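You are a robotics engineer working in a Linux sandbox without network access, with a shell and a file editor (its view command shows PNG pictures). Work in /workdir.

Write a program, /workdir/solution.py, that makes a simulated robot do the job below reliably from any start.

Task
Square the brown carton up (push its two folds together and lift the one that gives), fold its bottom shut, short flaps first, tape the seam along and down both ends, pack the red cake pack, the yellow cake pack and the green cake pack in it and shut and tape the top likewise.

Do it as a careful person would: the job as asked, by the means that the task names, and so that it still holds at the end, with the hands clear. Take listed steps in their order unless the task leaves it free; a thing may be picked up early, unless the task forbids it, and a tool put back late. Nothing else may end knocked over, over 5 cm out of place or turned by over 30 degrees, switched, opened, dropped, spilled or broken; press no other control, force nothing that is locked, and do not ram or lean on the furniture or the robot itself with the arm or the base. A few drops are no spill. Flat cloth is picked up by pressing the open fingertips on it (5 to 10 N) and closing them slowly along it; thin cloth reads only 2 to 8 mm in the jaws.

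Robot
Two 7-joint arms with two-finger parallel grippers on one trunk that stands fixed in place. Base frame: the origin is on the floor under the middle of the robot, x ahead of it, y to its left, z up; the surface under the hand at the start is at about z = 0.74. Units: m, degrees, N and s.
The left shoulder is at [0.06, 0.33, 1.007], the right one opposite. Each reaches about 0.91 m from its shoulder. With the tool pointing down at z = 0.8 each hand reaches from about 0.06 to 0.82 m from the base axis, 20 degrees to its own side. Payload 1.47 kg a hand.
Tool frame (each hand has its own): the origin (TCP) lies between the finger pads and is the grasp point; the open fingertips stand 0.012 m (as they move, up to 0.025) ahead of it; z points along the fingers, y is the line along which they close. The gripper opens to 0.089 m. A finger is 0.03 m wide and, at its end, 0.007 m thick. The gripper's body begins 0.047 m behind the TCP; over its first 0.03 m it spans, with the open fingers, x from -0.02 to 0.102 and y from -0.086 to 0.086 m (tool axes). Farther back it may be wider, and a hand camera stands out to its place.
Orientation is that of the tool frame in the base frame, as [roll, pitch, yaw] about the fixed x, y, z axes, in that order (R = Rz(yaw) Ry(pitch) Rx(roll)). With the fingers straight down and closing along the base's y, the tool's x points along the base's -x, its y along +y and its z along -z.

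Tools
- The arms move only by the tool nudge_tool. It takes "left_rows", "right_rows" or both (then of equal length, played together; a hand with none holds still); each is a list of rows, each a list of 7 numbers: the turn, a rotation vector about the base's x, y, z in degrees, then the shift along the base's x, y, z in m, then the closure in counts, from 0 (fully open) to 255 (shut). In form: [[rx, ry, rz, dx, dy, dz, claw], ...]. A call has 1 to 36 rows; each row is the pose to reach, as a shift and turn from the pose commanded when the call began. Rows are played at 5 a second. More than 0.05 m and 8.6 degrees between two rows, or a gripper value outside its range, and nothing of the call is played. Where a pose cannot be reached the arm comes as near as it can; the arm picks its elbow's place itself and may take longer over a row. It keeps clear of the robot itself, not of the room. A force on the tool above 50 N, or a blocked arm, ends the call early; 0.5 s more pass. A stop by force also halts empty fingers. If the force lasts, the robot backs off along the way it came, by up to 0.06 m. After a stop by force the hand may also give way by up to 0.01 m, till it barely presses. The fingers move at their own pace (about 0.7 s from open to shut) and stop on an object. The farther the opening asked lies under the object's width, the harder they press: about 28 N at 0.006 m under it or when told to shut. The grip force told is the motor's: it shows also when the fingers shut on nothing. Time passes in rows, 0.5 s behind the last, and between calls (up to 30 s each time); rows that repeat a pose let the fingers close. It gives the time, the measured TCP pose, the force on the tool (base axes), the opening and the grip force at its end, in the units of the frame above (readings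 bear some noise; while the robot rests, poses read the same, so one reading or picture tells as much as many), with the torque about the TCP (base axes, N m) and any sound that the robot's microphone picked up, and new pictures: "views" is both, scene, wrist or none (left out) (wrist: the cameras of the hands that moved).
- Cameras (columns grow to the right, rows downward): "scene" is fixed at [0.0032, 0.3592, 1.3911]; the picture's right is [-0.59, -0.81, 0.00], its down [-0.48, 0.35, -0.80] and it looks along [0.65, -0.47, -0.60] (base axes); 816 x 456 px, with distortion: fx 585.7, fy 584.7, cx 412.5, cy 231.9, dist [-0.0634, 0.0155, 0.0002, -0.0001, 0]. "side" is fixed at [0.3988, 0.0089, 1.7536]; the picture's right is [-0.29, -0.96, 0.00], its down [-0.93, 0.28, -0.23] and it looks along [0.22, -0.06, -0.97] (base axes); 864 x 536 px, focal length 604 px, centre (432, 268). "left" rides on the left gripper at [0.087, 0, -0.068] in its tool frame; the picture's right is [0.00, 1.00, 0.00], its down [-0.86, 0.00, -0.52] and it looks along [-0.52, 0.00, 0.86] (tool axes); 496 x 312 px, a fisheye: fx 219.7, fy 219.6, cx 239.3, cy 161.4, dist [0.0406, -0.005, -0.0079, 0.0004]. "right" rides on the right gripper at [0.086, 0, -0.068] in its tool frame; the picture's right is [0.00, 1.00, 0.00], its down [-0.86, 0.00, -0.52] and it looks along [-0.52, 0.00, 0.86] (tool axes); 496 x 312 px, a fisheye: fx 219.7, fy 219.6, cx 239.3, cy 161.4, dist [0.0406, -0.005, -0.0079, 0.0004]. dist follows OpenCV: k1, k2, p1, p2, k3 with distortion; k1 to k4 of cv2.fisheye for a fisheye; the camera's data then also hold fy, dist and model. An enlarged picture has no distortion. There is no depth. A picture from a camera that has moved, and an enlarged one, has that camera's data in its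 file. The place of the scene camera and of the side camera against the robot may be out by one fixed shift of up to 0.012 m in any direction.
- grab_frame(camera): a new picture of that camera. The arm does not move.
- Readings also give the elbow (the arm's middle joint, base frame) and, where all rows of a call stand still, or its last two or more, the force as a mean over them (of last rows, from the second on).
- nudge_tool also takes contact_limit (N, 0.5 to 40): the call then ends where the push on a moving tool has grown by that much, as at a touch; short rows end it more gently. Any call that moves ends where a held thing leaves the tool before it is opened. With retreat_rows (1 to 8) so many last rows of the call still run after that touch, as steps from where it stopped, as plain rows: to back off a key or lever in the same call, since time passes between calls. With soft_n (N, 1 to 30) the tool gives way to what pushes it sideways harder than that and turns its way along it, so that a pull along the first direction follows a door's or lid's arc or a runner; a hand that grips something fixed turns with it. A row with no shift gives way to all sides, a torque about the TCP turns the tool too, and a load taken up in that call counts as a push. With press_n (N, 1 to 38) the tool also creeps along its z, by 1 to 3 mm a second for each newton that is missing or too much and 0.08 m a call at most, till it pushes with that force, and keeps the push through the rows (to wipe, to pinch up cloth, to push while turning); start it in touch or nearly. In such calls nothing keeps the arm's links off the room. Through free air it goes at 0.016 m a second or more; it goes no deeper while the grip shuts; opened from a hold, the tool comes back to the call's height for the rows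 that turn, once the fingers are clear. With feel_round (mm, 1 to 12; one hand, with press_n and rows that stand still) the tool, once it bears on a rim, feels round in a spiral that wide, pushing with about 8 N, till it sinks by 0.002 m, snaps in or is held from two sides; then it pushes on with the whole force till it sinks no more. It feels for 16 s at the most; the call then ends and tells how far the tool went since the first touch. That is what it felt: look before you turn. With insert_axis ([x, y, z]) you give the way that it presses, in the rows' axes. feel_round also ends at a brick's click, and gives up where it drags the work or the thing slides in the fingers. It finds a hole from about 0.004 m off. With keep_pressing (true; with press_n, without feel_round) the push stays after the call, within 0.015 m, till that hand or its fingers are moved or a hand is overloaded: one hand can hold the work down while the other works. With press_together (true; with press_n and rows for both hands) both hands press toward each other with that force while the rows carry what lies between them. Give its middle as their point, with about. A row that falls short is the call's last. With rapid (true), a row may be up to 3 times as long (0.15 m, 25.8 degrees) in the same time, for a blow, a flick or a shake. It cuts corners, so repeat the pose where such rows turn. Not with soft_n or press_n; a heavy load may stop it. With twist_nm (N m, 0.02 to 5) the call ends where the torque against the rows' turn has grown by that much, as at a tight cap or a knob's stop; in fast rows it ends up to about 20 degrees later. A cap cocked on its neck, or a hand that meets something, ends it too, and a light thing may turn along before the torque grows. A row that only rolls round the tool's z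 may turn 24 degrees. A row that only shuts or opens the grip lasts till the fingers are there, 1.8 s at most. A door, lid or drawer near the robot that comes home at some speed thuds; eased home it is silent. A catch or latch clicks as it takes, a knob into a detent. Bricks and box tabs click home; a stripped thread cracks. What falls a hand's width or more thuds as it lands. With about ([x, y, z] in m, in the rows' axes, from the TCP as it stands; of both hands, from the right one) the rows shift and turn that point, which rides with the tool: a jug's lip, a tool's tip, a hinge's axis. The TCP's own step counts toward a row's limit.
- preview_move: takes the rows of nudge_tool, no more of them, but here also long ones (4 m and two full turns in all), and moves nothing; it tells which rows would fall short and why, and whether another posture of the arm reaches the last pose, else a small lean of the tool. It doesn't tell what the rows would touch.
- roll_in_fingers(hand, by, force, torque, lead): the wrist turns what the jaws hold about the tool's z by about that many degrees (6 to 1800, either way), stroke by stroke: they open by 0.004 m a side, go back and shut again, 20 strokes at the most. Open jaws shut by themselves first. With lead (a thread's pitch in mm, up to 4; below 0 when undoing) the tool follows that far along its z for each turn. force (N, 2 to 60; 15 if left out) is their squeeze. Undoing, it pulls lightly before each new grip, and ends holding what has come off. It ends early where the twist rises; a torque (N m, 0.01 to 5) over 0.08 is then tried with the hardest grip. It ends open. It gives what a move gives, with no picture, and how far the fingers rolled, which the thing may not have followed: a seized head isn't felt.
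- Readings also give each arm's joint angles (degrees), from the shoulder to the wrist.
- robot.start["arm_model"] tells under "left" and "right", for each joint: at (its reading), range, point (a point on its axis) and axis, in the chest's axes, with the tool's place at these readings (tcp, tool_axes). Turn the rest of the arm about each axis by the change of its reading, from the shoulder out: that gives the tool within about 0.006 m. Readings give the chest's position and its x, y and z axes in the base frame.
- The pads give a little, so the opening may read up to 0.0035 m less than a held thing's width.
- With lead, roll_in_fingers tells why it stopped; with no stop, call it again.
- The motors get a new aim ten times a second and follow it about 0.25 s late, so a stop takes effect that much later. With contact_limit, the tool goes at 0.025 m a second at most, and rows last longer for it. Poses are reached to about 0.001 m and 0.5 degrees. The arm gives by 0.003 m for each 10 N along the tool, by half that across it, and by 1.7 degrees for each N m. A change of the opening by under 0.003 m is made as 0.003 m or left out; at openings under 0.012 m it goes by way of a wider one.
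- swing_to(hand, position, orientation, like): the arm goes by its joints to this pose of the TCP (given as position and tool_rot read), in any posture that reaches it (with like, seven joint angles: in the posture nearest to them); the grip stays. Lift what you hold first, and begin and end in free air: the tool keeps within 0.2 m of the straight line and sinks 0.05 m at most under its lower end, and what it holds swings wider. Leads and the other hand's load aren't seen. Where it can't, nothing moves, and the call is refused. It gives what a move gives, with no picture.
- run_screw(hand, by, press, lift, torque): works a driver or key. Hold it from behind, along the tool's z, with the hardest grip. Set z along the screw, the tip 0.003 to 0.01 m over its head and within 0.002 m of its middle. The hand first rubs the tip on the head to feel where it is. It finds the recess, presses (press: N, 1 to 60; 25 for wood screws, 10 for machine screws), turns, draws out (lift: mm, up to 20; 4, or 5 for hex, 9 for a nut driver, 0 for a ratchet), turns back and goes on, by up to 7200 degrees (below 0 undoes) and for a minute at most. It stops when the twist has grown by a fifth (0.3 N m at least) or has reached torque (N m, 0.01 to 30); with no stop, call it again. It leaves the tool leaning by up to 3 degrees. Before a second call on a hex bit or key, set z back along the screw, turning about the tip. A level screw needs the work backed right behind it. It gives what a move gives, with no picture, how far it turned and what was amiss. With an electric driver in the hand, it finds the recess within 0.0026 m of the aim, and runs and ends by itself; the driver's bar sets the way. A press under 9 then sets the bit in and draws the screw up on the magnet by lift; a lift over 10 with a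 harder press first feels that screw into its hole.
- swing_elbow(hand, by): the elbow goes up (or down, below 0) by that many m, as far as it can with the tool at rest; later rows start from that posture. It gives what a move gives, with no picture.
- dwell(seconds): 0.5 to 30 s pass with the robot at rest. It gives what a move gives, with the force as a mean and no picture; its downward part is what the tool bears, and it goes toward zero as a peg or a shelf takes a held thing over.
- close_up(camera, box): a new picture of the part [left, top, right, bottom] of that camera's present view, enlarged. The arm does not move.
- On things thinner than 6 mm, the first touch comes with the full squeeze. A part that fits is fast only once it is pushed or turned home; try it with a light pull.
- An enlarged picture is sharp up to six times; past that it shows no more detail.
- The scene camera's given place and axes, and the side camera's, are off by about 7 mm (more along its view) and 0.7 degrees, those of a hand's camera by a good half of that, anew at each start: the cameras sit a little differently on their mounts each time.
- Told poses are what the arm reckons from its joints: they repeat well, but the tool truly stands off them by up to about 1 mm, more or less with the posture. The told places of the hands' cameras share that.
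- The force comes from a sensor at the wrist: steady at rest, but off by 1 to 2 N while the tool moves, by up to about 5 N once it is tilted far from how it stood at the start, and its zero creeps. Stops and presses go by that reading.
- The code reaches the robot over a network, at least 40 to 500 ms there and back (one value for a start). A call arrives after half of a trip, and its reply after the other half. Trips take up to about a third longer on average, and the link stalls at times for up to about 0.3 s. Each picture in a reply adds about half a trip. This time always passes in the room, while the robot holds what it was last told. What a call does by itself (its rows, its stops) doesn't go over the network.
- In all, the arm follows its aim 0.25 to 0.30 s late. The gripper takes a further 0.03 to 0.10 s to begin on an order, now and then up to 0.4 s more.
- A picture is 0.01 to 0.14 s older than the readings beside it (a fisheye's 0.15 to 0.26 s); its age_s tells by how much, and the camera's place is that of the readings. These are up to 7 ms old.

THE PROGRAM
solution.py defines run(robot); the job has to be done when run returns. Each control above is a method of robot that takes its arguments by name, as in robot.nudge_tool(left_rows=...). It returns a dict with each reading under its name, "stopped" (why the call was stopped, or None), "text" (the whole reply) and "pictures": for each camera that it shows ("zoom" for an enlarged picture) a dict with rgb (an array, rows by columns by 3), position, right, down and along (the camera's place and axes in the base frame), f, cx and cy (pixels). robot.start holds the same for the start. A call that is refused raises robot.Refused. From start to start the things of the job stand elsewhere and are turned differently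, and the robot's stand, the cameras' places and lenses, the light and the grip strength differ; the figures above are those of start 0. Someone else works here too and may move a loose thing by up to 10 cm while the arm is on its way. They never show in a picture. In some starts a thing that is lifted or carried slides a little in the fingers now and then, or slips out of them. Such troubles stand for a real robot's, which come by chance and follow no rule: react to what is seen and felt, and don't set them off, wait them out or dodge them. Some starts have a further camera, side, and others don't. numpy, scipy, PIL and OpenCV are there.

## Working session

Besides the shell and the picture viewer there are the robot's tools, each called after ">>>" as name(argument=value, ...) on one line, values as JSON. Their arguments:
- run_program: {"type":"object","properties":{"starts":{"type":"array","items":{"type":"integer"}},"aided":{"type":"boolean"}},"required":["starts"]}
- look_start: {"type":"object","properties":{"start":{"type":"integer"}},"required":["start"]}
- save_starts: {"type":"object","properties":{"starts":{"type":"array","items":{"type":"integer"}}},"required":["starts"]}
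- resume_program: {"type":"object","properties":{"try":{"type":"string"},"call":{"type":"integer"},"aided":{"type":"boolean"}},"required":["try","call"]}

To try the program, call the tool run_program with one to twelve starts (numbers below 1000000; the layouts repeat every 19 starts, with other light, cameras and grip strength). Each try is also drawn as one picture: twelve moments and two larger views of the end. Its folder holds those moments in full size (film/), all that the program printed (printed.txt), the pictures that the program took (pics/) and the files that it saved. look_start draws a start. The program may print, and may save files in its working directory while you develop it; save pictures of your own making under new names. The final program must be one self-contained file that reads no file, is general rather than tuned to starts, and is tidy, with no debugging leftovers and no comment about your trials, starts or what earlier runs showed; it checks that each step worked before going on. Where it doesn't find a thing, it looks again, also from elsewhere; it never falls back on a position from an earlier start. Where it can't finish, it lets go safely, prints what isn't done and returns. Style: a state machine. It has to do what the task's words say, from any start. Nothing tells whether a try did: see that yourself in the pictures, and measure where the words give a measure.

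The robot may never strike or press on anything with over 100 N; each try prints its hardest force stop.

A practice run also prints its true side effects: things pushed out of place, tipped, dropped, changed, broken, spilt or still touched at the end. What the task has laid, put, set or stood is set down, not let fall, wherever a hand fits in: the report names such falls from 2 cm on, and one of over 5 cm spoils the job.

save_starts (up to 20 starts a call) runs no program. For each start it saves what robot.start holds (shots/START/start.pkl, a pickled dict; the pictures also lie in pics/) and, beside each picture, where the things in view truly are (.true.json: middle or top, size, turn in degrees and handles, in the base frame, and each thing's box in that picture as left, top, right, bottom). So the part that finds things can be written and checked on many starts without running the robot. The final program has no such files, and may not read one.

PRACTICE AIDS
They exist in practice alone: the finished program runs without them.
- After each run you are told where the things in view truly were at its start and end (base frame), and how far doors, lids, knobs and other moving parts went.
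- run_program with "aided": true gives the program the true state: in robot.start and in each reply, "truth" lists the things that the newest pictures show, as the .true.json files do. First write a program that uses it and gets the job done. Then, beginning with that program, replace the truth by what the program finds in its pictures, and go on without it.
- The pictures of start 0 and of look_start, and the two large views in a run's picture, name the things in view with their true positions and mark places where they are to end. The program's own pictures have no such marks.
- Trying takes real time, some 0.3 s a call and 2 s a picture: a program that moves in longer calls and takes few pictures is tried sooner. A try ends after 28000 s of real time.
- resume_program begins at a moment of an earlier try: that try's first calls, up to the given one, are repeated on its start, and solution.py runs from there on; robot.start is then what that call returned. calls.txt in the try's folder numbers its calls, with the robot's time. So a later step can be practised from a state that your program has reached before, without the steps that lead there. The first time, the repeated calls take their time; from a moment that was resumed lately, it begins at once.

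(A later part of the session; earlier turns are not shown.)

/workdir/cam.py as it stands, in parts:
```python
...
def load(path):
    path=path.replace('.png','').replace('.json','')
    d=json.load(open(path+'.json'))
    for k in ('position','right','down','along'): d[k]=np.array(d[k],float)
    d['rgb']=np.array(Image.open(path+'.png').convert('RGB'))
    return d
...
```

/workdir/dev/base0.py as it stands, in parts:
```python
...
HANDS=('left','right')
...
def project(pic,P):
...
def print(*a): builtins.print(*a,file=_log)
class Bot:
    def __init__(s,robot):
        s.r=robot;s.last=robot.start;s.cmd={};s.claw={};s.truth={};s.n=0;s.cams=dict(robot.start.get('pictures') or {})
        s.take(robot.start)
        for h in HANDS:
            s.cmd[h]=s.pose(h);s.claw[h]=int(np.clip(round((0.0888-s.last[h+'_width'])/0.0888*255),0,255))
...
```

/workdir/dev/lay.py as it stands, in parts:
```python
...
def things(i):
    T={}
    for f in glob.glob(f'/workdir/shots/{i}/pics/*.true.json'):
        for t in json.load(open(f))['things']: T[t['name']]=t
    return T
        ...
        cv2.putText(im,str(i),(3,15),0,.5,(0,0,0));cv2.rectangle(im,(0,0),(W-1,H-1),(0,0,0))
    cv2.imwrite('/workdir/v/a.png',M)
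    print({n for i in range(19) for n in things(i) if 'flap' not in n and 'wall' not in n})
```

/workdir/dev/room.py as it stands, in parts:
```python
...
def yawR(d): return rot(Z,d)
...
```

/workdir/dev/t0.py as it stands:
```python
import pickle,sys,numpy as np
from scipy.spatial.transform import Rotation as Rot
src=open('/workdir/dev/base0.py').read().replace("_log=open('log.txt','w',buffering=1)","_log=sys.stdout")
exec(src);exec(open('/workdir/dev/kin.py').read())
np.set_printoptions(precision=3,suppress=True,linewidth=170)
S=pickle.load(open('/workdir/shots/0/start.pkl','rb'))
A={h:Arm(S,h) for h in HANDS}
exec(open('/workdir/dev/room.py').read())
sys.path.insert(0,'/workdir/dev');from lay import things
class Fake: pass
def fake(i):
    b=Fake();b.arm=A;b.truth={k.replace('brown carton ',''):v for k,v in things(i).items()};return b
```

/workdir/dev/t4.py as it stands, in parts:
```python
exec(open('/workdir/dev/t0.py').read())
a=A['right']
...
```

View /workdir/v/a.png

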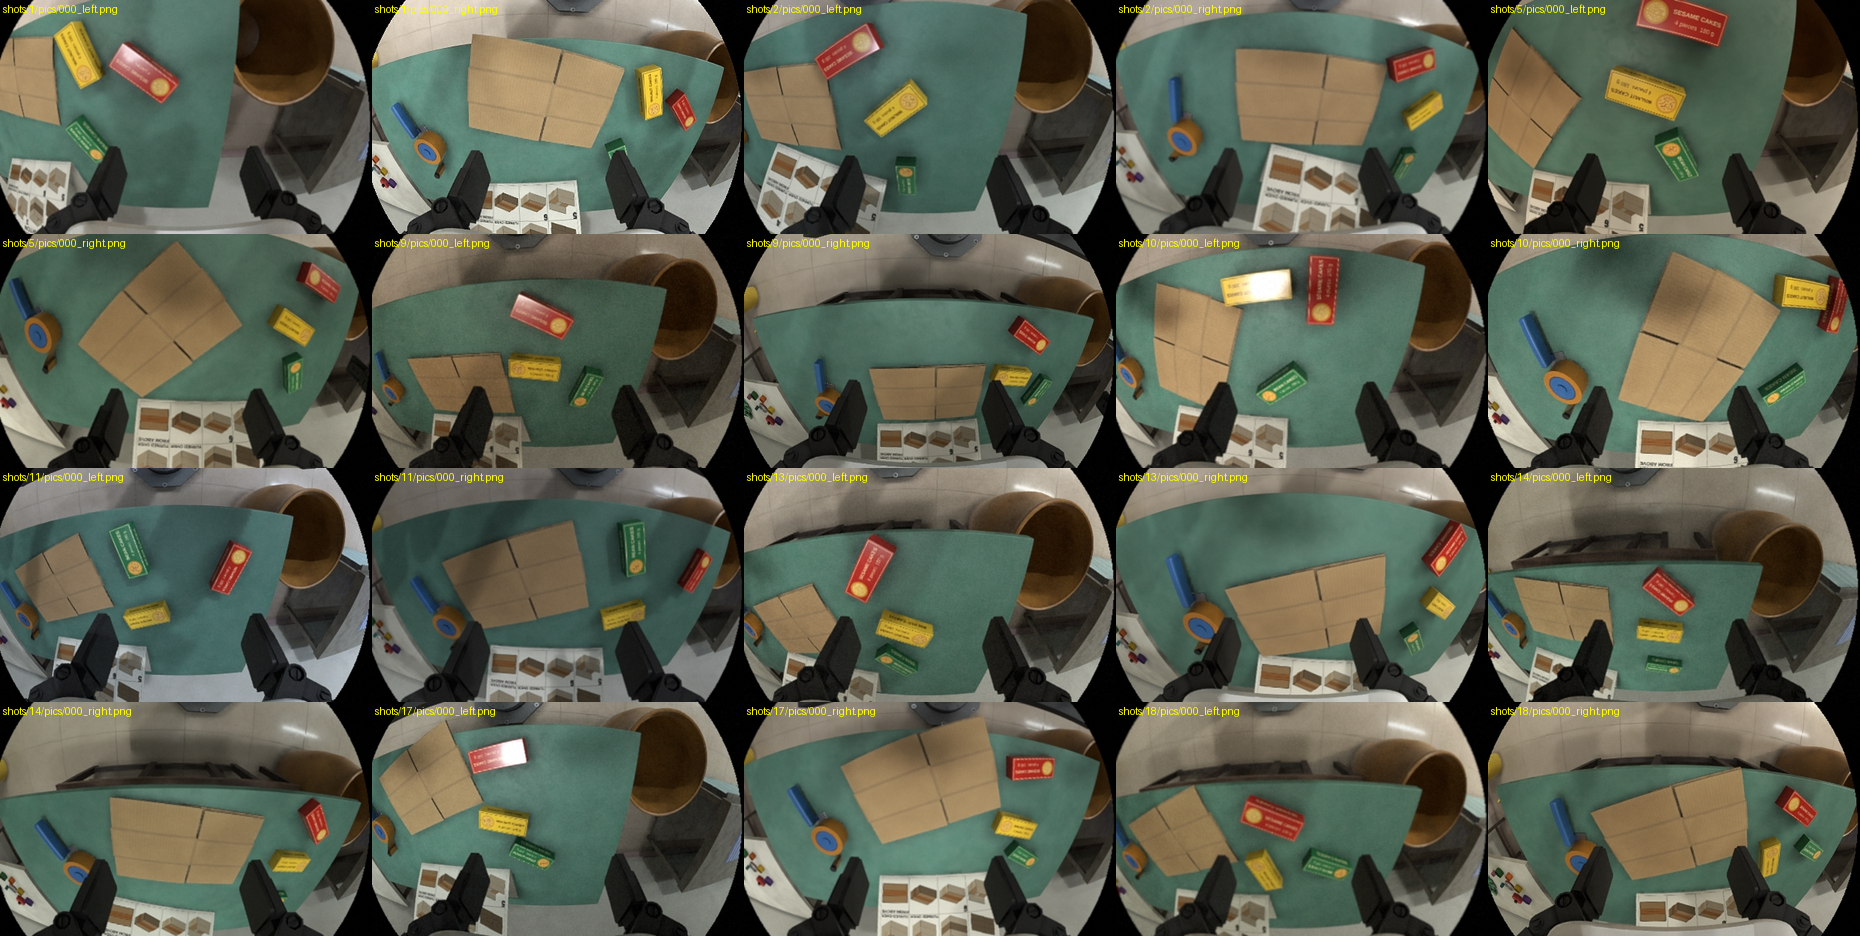

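```bash
cd /workdir; cat > dev/t5.py <<'E'
exec(open('/workdir/dev/t0.py').read())
from PIL import Image
import matplotlib;matplotlib.use('Agg');import matplotlib.pyplot as plt
fig,ax=plt.subplots(1,1,figsize=(9,8))
for i in range(19):
    S=pickle.load(open(f'/workdir/shots/{i}/start.pkl','rb'));T=things(i)
    for c in HANDS:
        p=S['pictures'][c];im=cv2.GaussianBlur(p['rgb'].astype(np.float32),(0,0),.8)+8
        f=np.log(im[...,[0,2]]/im[...,1:2]);m=(f[...,0]<-.2)&(f[...,0]>-.8)&(f[...,1]<.1)&(f[...,1]>-.4)&(im[...,1]>40)
        ref=np.median(f[m],0);f-=ref
        if c=='right': print(i,ref.round(2),m.mean().round(2),np.median(im[m],0).round(0),end=' | ')
        s=f[m][::400];ax.plot(*s.T,'.',ms=1,c='teal')
        blue=(f[...,1]>.35)&(f[...,0]<.2);ax.plot(*f[blue][::15].T,'.',ms=1,c='b')
        for n,t in T.items():
            if 'pack' in n or n=='brown carton':
                g=np.random.default_rng(0).uniform(-1,1,(40,3))*([.06,.024,0] if 'pack' in n else [.1,.11,0])
                u=project(p,np.array(t['centre'])+g@yawR(t['yaw']).T+Z*(.019 if 'pack' in n else .006)).round().astype(int)
                u=u[(u[:,0]>5)&(u[:,0]<490)&(u[:,1]>2)&(u[:,1]<205)]
                ax.plot(*f[u[:,1],u[:,0]].T,'.',ms=2,c={'r':'r','y':'gold','g':'g','b':'k'}[n[0]])
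            if 'gun' in n:
                a=np.linspace(0,6.28,40);u=project(p,np.array(t['centre'])+np.c_[.033+.045*np.cos(a),.01+.045*np.sin(a),0*a+.025]@yawR(t['yaw']).T).round().astype(int)
                u=u[(u[:,0]>5)&(u[:,0]<490)&(u[:,1]>2)&(u[:,1]<225)];ax.plot(*f[u[:,1],u[:,0]].T,'.',ms=3,c='m')
ax.grid();plt.tight_layout();plt.savefig('/workdir/v/a.png',dpi=90)
print();print(S['pictures']['left'].keys())
E
python3 dev/t5.py
```

```text
Traceback (most recent call last):
  File "/workdir/dev/t5.py", line 3, in <module>
    import matplotlib;matplotlib.use('Agg');import matplotlib.pyplot as plt
    ^^^^^^^^^^^^^^^^^
ModuleNotFoundError: No module named 'matplotlib'
```

View /workdir/v/a.png

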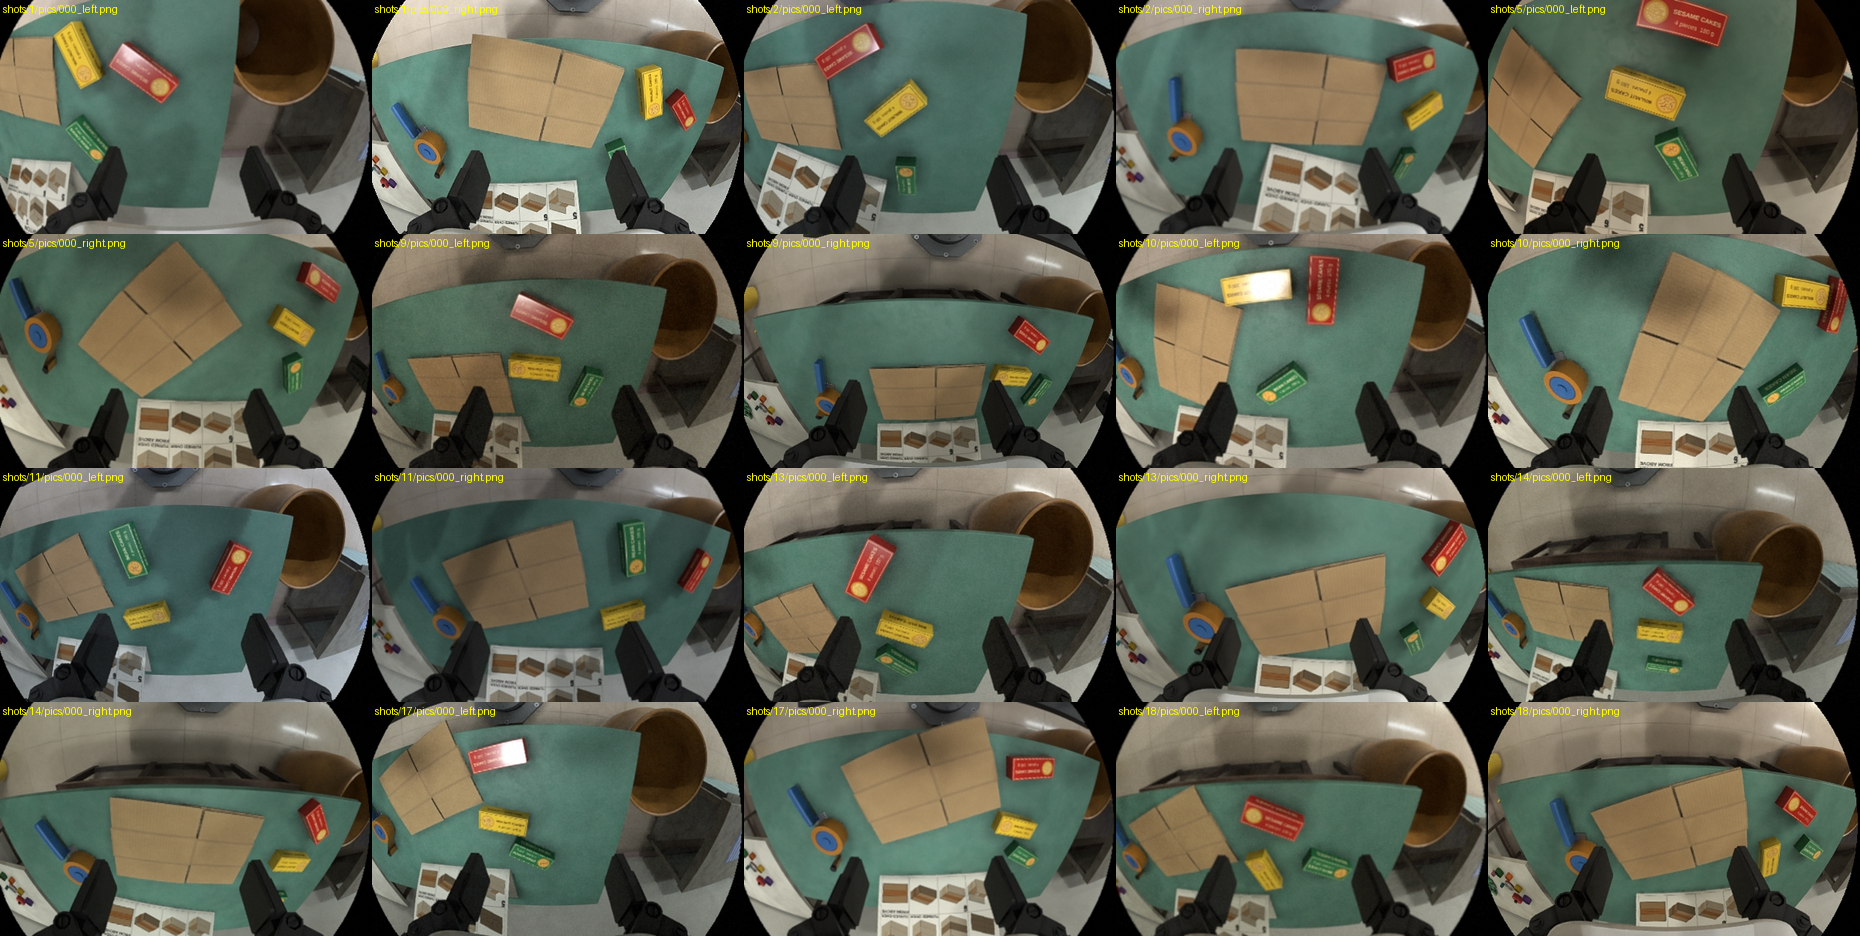

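```bash
cd /workdir; python3 - <<'E'
s=open('dev/t5.py').read()
s=s.replace("import matplotlib;matplotlib.use('Agg');import matplotlib.pyplot as plt\nfig,ax=plt.subplots(1,1,figsize=(9,8))","""M=np.full((660,800,3),255,np.uint8)
px=lambda a,b:(int((a+1.4)*200),int((1.2-b)*200))
for v in np.arange(-2,3,.5):
    cv2.line(M,px(v,-3),px(v,3),(220,220,220));cv2.line(M,px(-3,v),px(3,v),(220,220,220));cv2.putText(M,str(v),px(v,1.12),0,.4,(0,0,0));cv2.putText(M,str(v),px(-1.39,v),0,.4,(0,0,0))
class ax:
    def plot(a,b,_,ms,c):
        for x,y in zip(a,b): cv2.circle(M,px(x,y),1,dict(teal=(160,160,0),b=(255,0,0),r=(0,0,255),gold=(0,200,230),g=(0,140,0),k=(0,0,0),m=(255,0,255))[c],-1)""")
s=s.replace("ax.grid();plt.tight_layout();plt.savefig('/workdir/v/a.png',dpi=90)","cv2.imwrite('/workdir/v/a.png',M)")
open('dev/t5.py','w').write(s)
E
python3 dev/t5.py
```

```text
Traceback (most recent call last):
  File "/workdir/dev/t5.py", line 16, in <module>
    if c=='right': print(i,ref.round(2),m.mean().round(2),np.median(im[m],0).round(0),end=' | ')
                   ~~~~~^^^^^^^^^^^^^^^^^^^^^^^^^^^^^^^^^^^^^^^^^^^^^^^^^^^^^^^^^^^^^^^^^^^^^^^^
TypeError: print() got an unexpected keyword argument 'end'
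```

View /workdir/v/a.png

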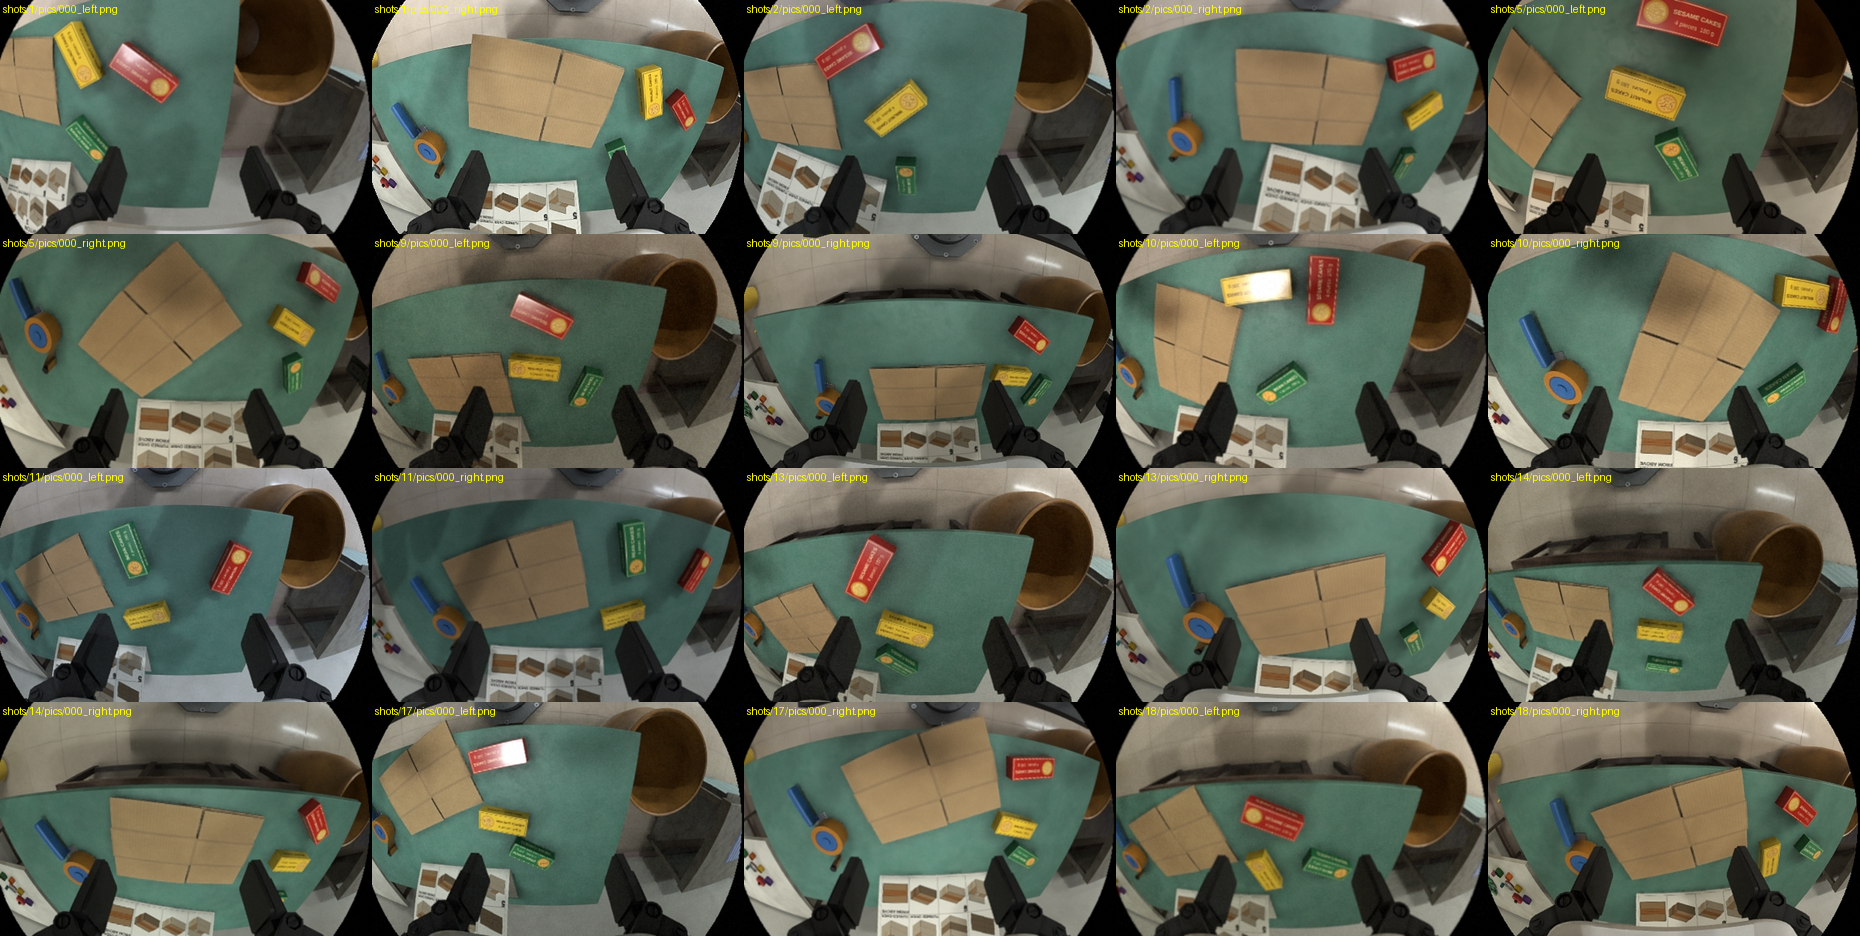

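```bash
cd /workdir; rm v/a.png; sed -i "s/if c=='right': print(i,/if c=='right': builtins.print(i,/" dev/t5.py; python3 dev/t5.py
```

```text
0 [-0.31 -0.11] 0.31 [ 81. 111.  99.] | 1 [-0.33 -0.11] 0.3 [ 99. 137. 123.] | 2 [-0.31 -0.1 ] 0.35 [ 84. 114. 103.] | 3 [-0.3  -0.19] 0.31 [65. 88. 72.] | 4 [-0.28 -0.11] 0.26 [70. 93. 82.] | 5 [-0.29 -0.17] 0.41 [ 80. 106.  89.] | 6 [-0.28 -0.18] 0.38 [69. 91. 76.] | 7 [-0.39 -0.08] 0.27 [ 85. 125. 114.] | 8 [-0.27 -0.14] 0.25 [ 93. 122. 105.] | 9 [-0.3  -0.13] 0.29 [ 81. 110.  96.] | 10 [-0.3  -0.14] 0.43 [ 94. 128. 111.] | 11 [-0.34 -0.08] 0.34 [61. 85. 78.] | 12 [-0.26 -0.16] 0.3 [119. 156. 132.] | 13 [-0.3  -0.13] 0.41 [ 83. 113.  99.] | 14 [-0.34 -0.14] 0.24 [ 81. 114. 100.] | 15 [-0.36 -0.11] 0.26 [69. 99. 88.] | 16 [-0.31 -0.13] 0.28 [ 93. 129. 113.] | 17 [-0.32 -0.12] 0.31 [ 87. 120. 106.] | 18 [-0.3  -0.17] 0.25 [ 80. 109.  91.] | 
dict_keys(['position', 'right', 'down', 'along', 'f', 'cx', 'cy', 'fy', 'dist', 'model', 'age_s', 'rgb'])
```

View /workdir/v/a.png

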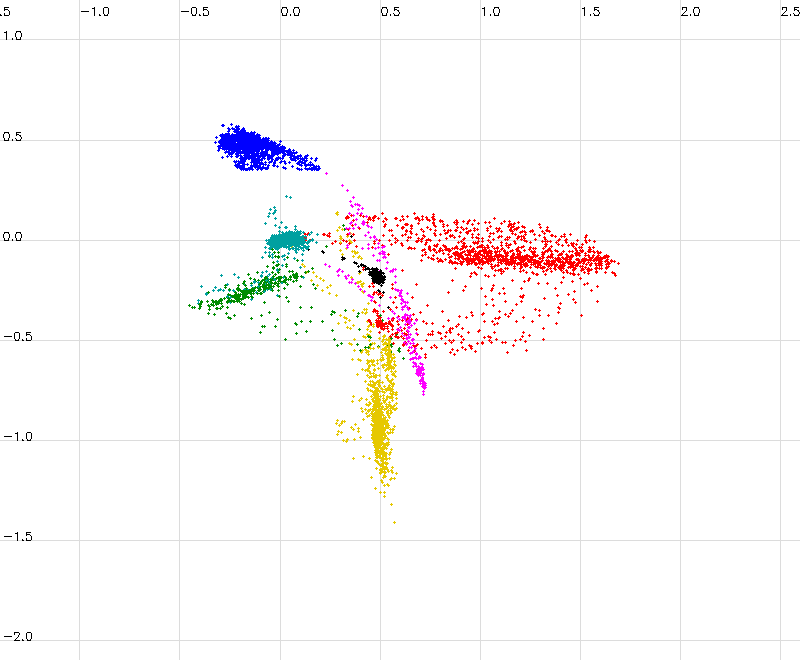

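```bash
cd /workdir; cat > dev/f_head.py <<'E'
"""Square up a flat carton, fold and tape its bottom, pack three cake packs in it, fold and tape its top.

The job is a state machine (class Job). Below it lie the two arms with a clearance model and a planner
(Arm, Hands), and the eyes, which fit models made of boxes to the hand cameras' pictures (View, Thing).
Lengths are in metres, angles in degrees, forces in newtons, all in the base frame unless said otherwise.
"""
import itertools

import cv2
import numpy as np
from scipy.spatial.transform import Rotation

X, Y, Z = EYE = np.eye(3)
HANDS = ('left', 'right')
TABLE = 0.74

# The carton: length and width between its folds, the board, the flaps, and how far their hinges lie from its middle.
LENGTH, WIDTH, BOARD, FLAP = 0.210, 0.160, 0.003, 0.081
LONG_HINGE, SHORT_HINGE = 0.0457, 0.0417
PACK = np.array([0.135, 0.056, 0.038])
PACKS = ('red', 'yellow', 'green')


class Trouble(Exception):
    """A step did not come out as it should."""


# ---------------------------------------------------------------------------------------------- geometry

def sin(angle):
    return np.sin(np.radians(angle))


def cos(angle):
    return np.cos(np.radians(angle))


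def unit(v):
    v = np.asarray(v, float)
    return v / np.linalg.norm(v, axis=-1, keepdims=True)


def turn(axis, angle):
    K = np.cross(EYE, unit(axis))
    return EYE + sin(angle) * K + (1 - cos(angle)) * K @ K


def heading(angle):
    return np.array([cos(angle), sin(angle), 0.0])


def bearing(v):
    return np.degrees(np.arctan2(v[1], v[0]))


def wrap(angle, period=360):
    return (angle + period / 2) % period - period / 2


def frame(z, x_hint):
    """Axes with this z, and x as near to x_hint as can be."""
    z = unit(z)
    x = unit(x_hint - z * (z @ x_hint))
    return np.column_stack([x, np.cross(z, x), z])


def lean(toward, angle):
    """The tool's z when it points down and the wrist leans over in a level direction."""
    return -Z * cos(angle) - toward * sin(angle)


def box(centre, axes, size):
    """A box as a 3 x 5 array: its axes, its centre and its half sizes."""
    return np.column_stack([axes, centre, np.asarray(size, float) / 2])


def placed(boxes, axes, origin):
    boxes = np.array(boxes, float)
    boxes[:, :, :4] = axes @ boxes[:, :, :4]
    boxes[:, :, 3] += origin
    return boxes


def disc(centre, radius, height):
    return [box(centre, turn(Z, a), [2.01 * radius * cos(11.25), 2.01 * radius * sin(11.25), height])
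            for a in np.arange(0, 180, 22.5)]


def corners(boxes):
    signs = np.array(list(itertools.product((-1, 1), repeat=3)))
    return np.concatenate([b[:, 3] + (signs * b[:, 4]) @ b[:, :3].T for b in boxes])


def distance(points, boxes):
    """From each point to the nearest box; below 0 inside."""
    least = np.ones(points.shape[:-1])
    for b in boxes:
        out = np.abs((points - b[:, 3]) @ b[:, :3]) - b[:, 4]
        deepest = np.maximum(np.maximum(out[..., 0], out[..., 1]), out[..., 2])
        out = np.maximum(out, 0)
        least = np.minimum(least, np.sqrt(np.einsum('...i,...i', out, out)) + np.minimum(deepest, 0))
    return least


def first_hit(origin, rays, boxes):
    """How far each ray goes before it meets a box."""
    least = np.full(len(rays), np.inf)
    for b in boxes:
        start, pace = (origin - b[:, 3]) @ b[:, :3], rays @ b[:, :3] + 1e-12
        one, other = (-b[:, 4] - start) / pace, (b[:, 4] - start) / pace
        enter, leave = np.minimum(one, other).max(1), np.maximum(one, other).min(1)
        least = np.where((enter <= leave) & (enter > 0), np.minimum(least, enter), least)
    return least


E
cat > dev/f_eyes.py <<'E'
# ---------------------------------------------------------------------------------------------- eyes

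class Camera:
    """What is learnt about a hand's camera: how it sits on its mount, and how it shows the table's colour."""
    SPREAD = np.array([0.008] * 3 + [0.004] * 3)

    def __init__(self):
        self.error = np.zeros(6)
        self.table_tint = np.array([-0.32, -0.13])


class View:
    """A fisheye picture, its colours sorted into kinds, and the part of it that the robot does not hide."""

    def __init__(self, picture, camera, balls):
        self.camera, self.picture = camera, picture
        self.told_axes = np.column_stack([picture['right'], picture['down'], picture['along']])
        self.focal = np.array([picture['f'], picture['fy']])
        self.middle = np.array([picture['cx'], picture['cy']])
        self.rgb = picture['rgb'].astype(np.float32)
        self.free = self.unhidden(balls)
        self.kinds = self.sort_colours()

    def pose(self, error=None):
        error = self.camera.error if error is None else error
        return (self.picture['position'] + self.told_axes @ error[3:],
                self.told_axes @ Rotation.from_rotvec(error[:3]).as_matrix())

    def bend(self, angle):
        return angle * np.polyval([*self.picture['dist'][::-1], 1], angle * angle)

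    def pixels(self, points):
        origin, axes = self.pose()
        d = (points - origin) @ axes
        off = np.hypot(d[..., 0], d[..., 1]) + 1e-12
        angle = np.minimum(np.arctan2(off, d[..., 2]), 1.4)
        return d[..., :2] * (self.bend(angle) / off)[..., None] * self.focal + self.middle

    def read(self, image, points):
        """The image's values where these points show; 0 outside it."""
        uv = self.pixels(points).reshape(-1, 2).astype(np.float32)
        count = len(uv)
        uv = np.resize(uv, (count // 1024 + 1, 1024, 2))
        values = cv2.remap(image, uv, None, cv2.INTER_LINEAR).reshape(-1, *image.shape[2:])[:count]
        return values.reshape(points.shape[:-1] + image.shape[2:])

    def unhidden(self, balls):
        rows, columns = self.rgb.shape[:2]
        grid = (np.stack(np.meshgrid(np.arange(0.5, columns, 2), np.arange(0.5, rows, 2)), -1) - self.middle) / self.focal
        off = np.linalg.norm(grid, axis=-1, keepdims=True) + 1e-9
        angles = np.linspace(0, 1.4, 100)
        angle = np.interp(off, self.bend(angles), angles)
        origin, axes = self.pose()
        rays = np.concatenate([grid / off * np.sin(angle), np.cos(angle)], -1) @ axes.T
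        free = angle[..., 0] < 1.06
        for *centre, radius in balls:
            to = centre - origin
            if to @ to > (radius + 0.012) ** 2:
                free &= rays @ to < np.sqrt(to @ to - (radius + 0.006) ** 2)
        free = cv2.resize(free.astype(np.float32), (columns, rows), interpolation=cv2.INTER_NEAREST)
        free[:2] = free[-2:] = free[:, :2] = free[:, -2:] = 0
        return free

    def sort_colours(self):
        """Maps from 0 to 1, from red and blue against green, taken relative to the table top."""
        smooth = cv2.GaussianBlur(self.rgb, (0, 0), 0.8) + 8
        tint = np.log(smooth[..., [0, 2]] / smooth[..., 1:2])
        for reach in (0.17, 0.08):
            top = (np.abs(tint - self.camera.table_tint).max(-1) < reach) & (smooth[..., 1] > 45) & (self.free > 0)
            if top.mean() > 0.04:
                self.camera.table_tint = np.median(tint[top], axis=0)
        red, blue = np.moveaxis(tint - self.camera.table_tint, -1, 0)

        def above(value, low, high):
            return np.clip((value - low) / (high - low), 0, 1).astype(np.float32)

        def around(at_red, at_blue, wide_red, wide_blue):
            return 1 - above(np.hypot((red - at_red) / wide_red, (blue - at_blue) / wide_blue), 0.6, 1.4)

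        lit = above(smooth.max(-1), 22, 34)
        table, card = around(0.02, 0, 0.17, 0.10) * lit, around(0.48, -0.17, 0.20, 0.15) * lit
        warm = above(red, 0.2, 0.36) * above(-blue, 0, 0.1)
        return {'table': table, 'card': card, 'carton': warm * (1 - above(red - blue, 1.5, 1.8)) * lit,
                'tape': above(red, 0.5, 0.6) * above(-blue, 0.3, 0.45),
                'pack': (1 - table) * (1 - card),
                'white': around(0.32, 0.08, 0.15, 0.13) * above(smooth[..., 1], 60, 90),
                'blue': above(blue - red / 2, 0.15, 0.35) * above(blue, 0.1, 0.25) * lit,
                'red': above(red + blue / 2, 0.55, 0.8),
                'yellow': above(-blue - red, 0, 0.2) * above(red, 0.2, 0.35),
                'green': above(-blue - red / 2, 0.08, 0.22) * (1 - above(red, 0.1, 0.25))}


def shown(views, kind, points):
    """For each point, how much it shows in that kind of colour, summed over the views, and how many views see it."""
    sums = sum(v.read(np.dstack([v.kinds[kind] * v.free, v.free]), points) for v in views)
    return sums[..., 0], sums[..., 1]


class Thing:
    """A model made of boxes. Its numbers begin with x, y and yaw; spread tells how far each may be off."""
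    kind = sought = None
    spread = np.array([0.05, 0.05, 20])
    yaws = np.arange(-180, 0, 6)

    def __init__(self, *numbers):
        self.numbers = np.array(numbers, float)
        self.quality = 0.0

    def shape(self, numbers):
        raise NotImplementedError

    def pose(self, numbers=None):
        x, y, yaw = (self.numbers if numbers is None else numbers)[:3]
        return turn(Z, yaw), np.array([x, y, TABLE])

    def boxes(self, numbers=None):
        """The parts whose outline is looked for."""
        numbers = self.numbers if numbers is None else numbers
        return placed(self.shape(numbers), *self.pose(numbers))

    def covers(self):
        """Other parts of it, which may hide that outline."""
        return []

    def solid(self):
        return [*self.boxes(), *self.covers()]

    def marks(self, boxes):
        """Places along the edges of the boxes: the box, the edge's axis, and the place from -1 to 1 on each axis."""
        found = []
        for i, b in enumerate(boxes):
            for axis in range(3):
                count = int(round(b[axis, 4] / 0.005))
                for signs in itertools.product((-1, 1), repeat=2):
                    found += [[i, axis, *np.insert(np.array(signs, float), axis, (2 * k + 1) / count - 1)]
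                              for k in range(count)]
        return np.array(found)

    def candidates(self, views, table, count=4):
        """The places on the table where most of the model shows in its colour."""
        boxes = np.array(self.shape(self.numbers))
        points = edge_points(boxes, self.marks(boxes))[0]
        points = points[np.random.default_rng(0).permutation(len(points))[:90]]
        middle = points.mean(0)
        points = middle + (points - middle) * 0.92
        spots = table.spots(0.008)
        for _ in range(2):
            hits, seen = shown(views, self.sought, spots[:, None] + points[:12] * Z + TABLE * Z * 0)
            break
        return spots


E
echo
```

```text
(no output)
```

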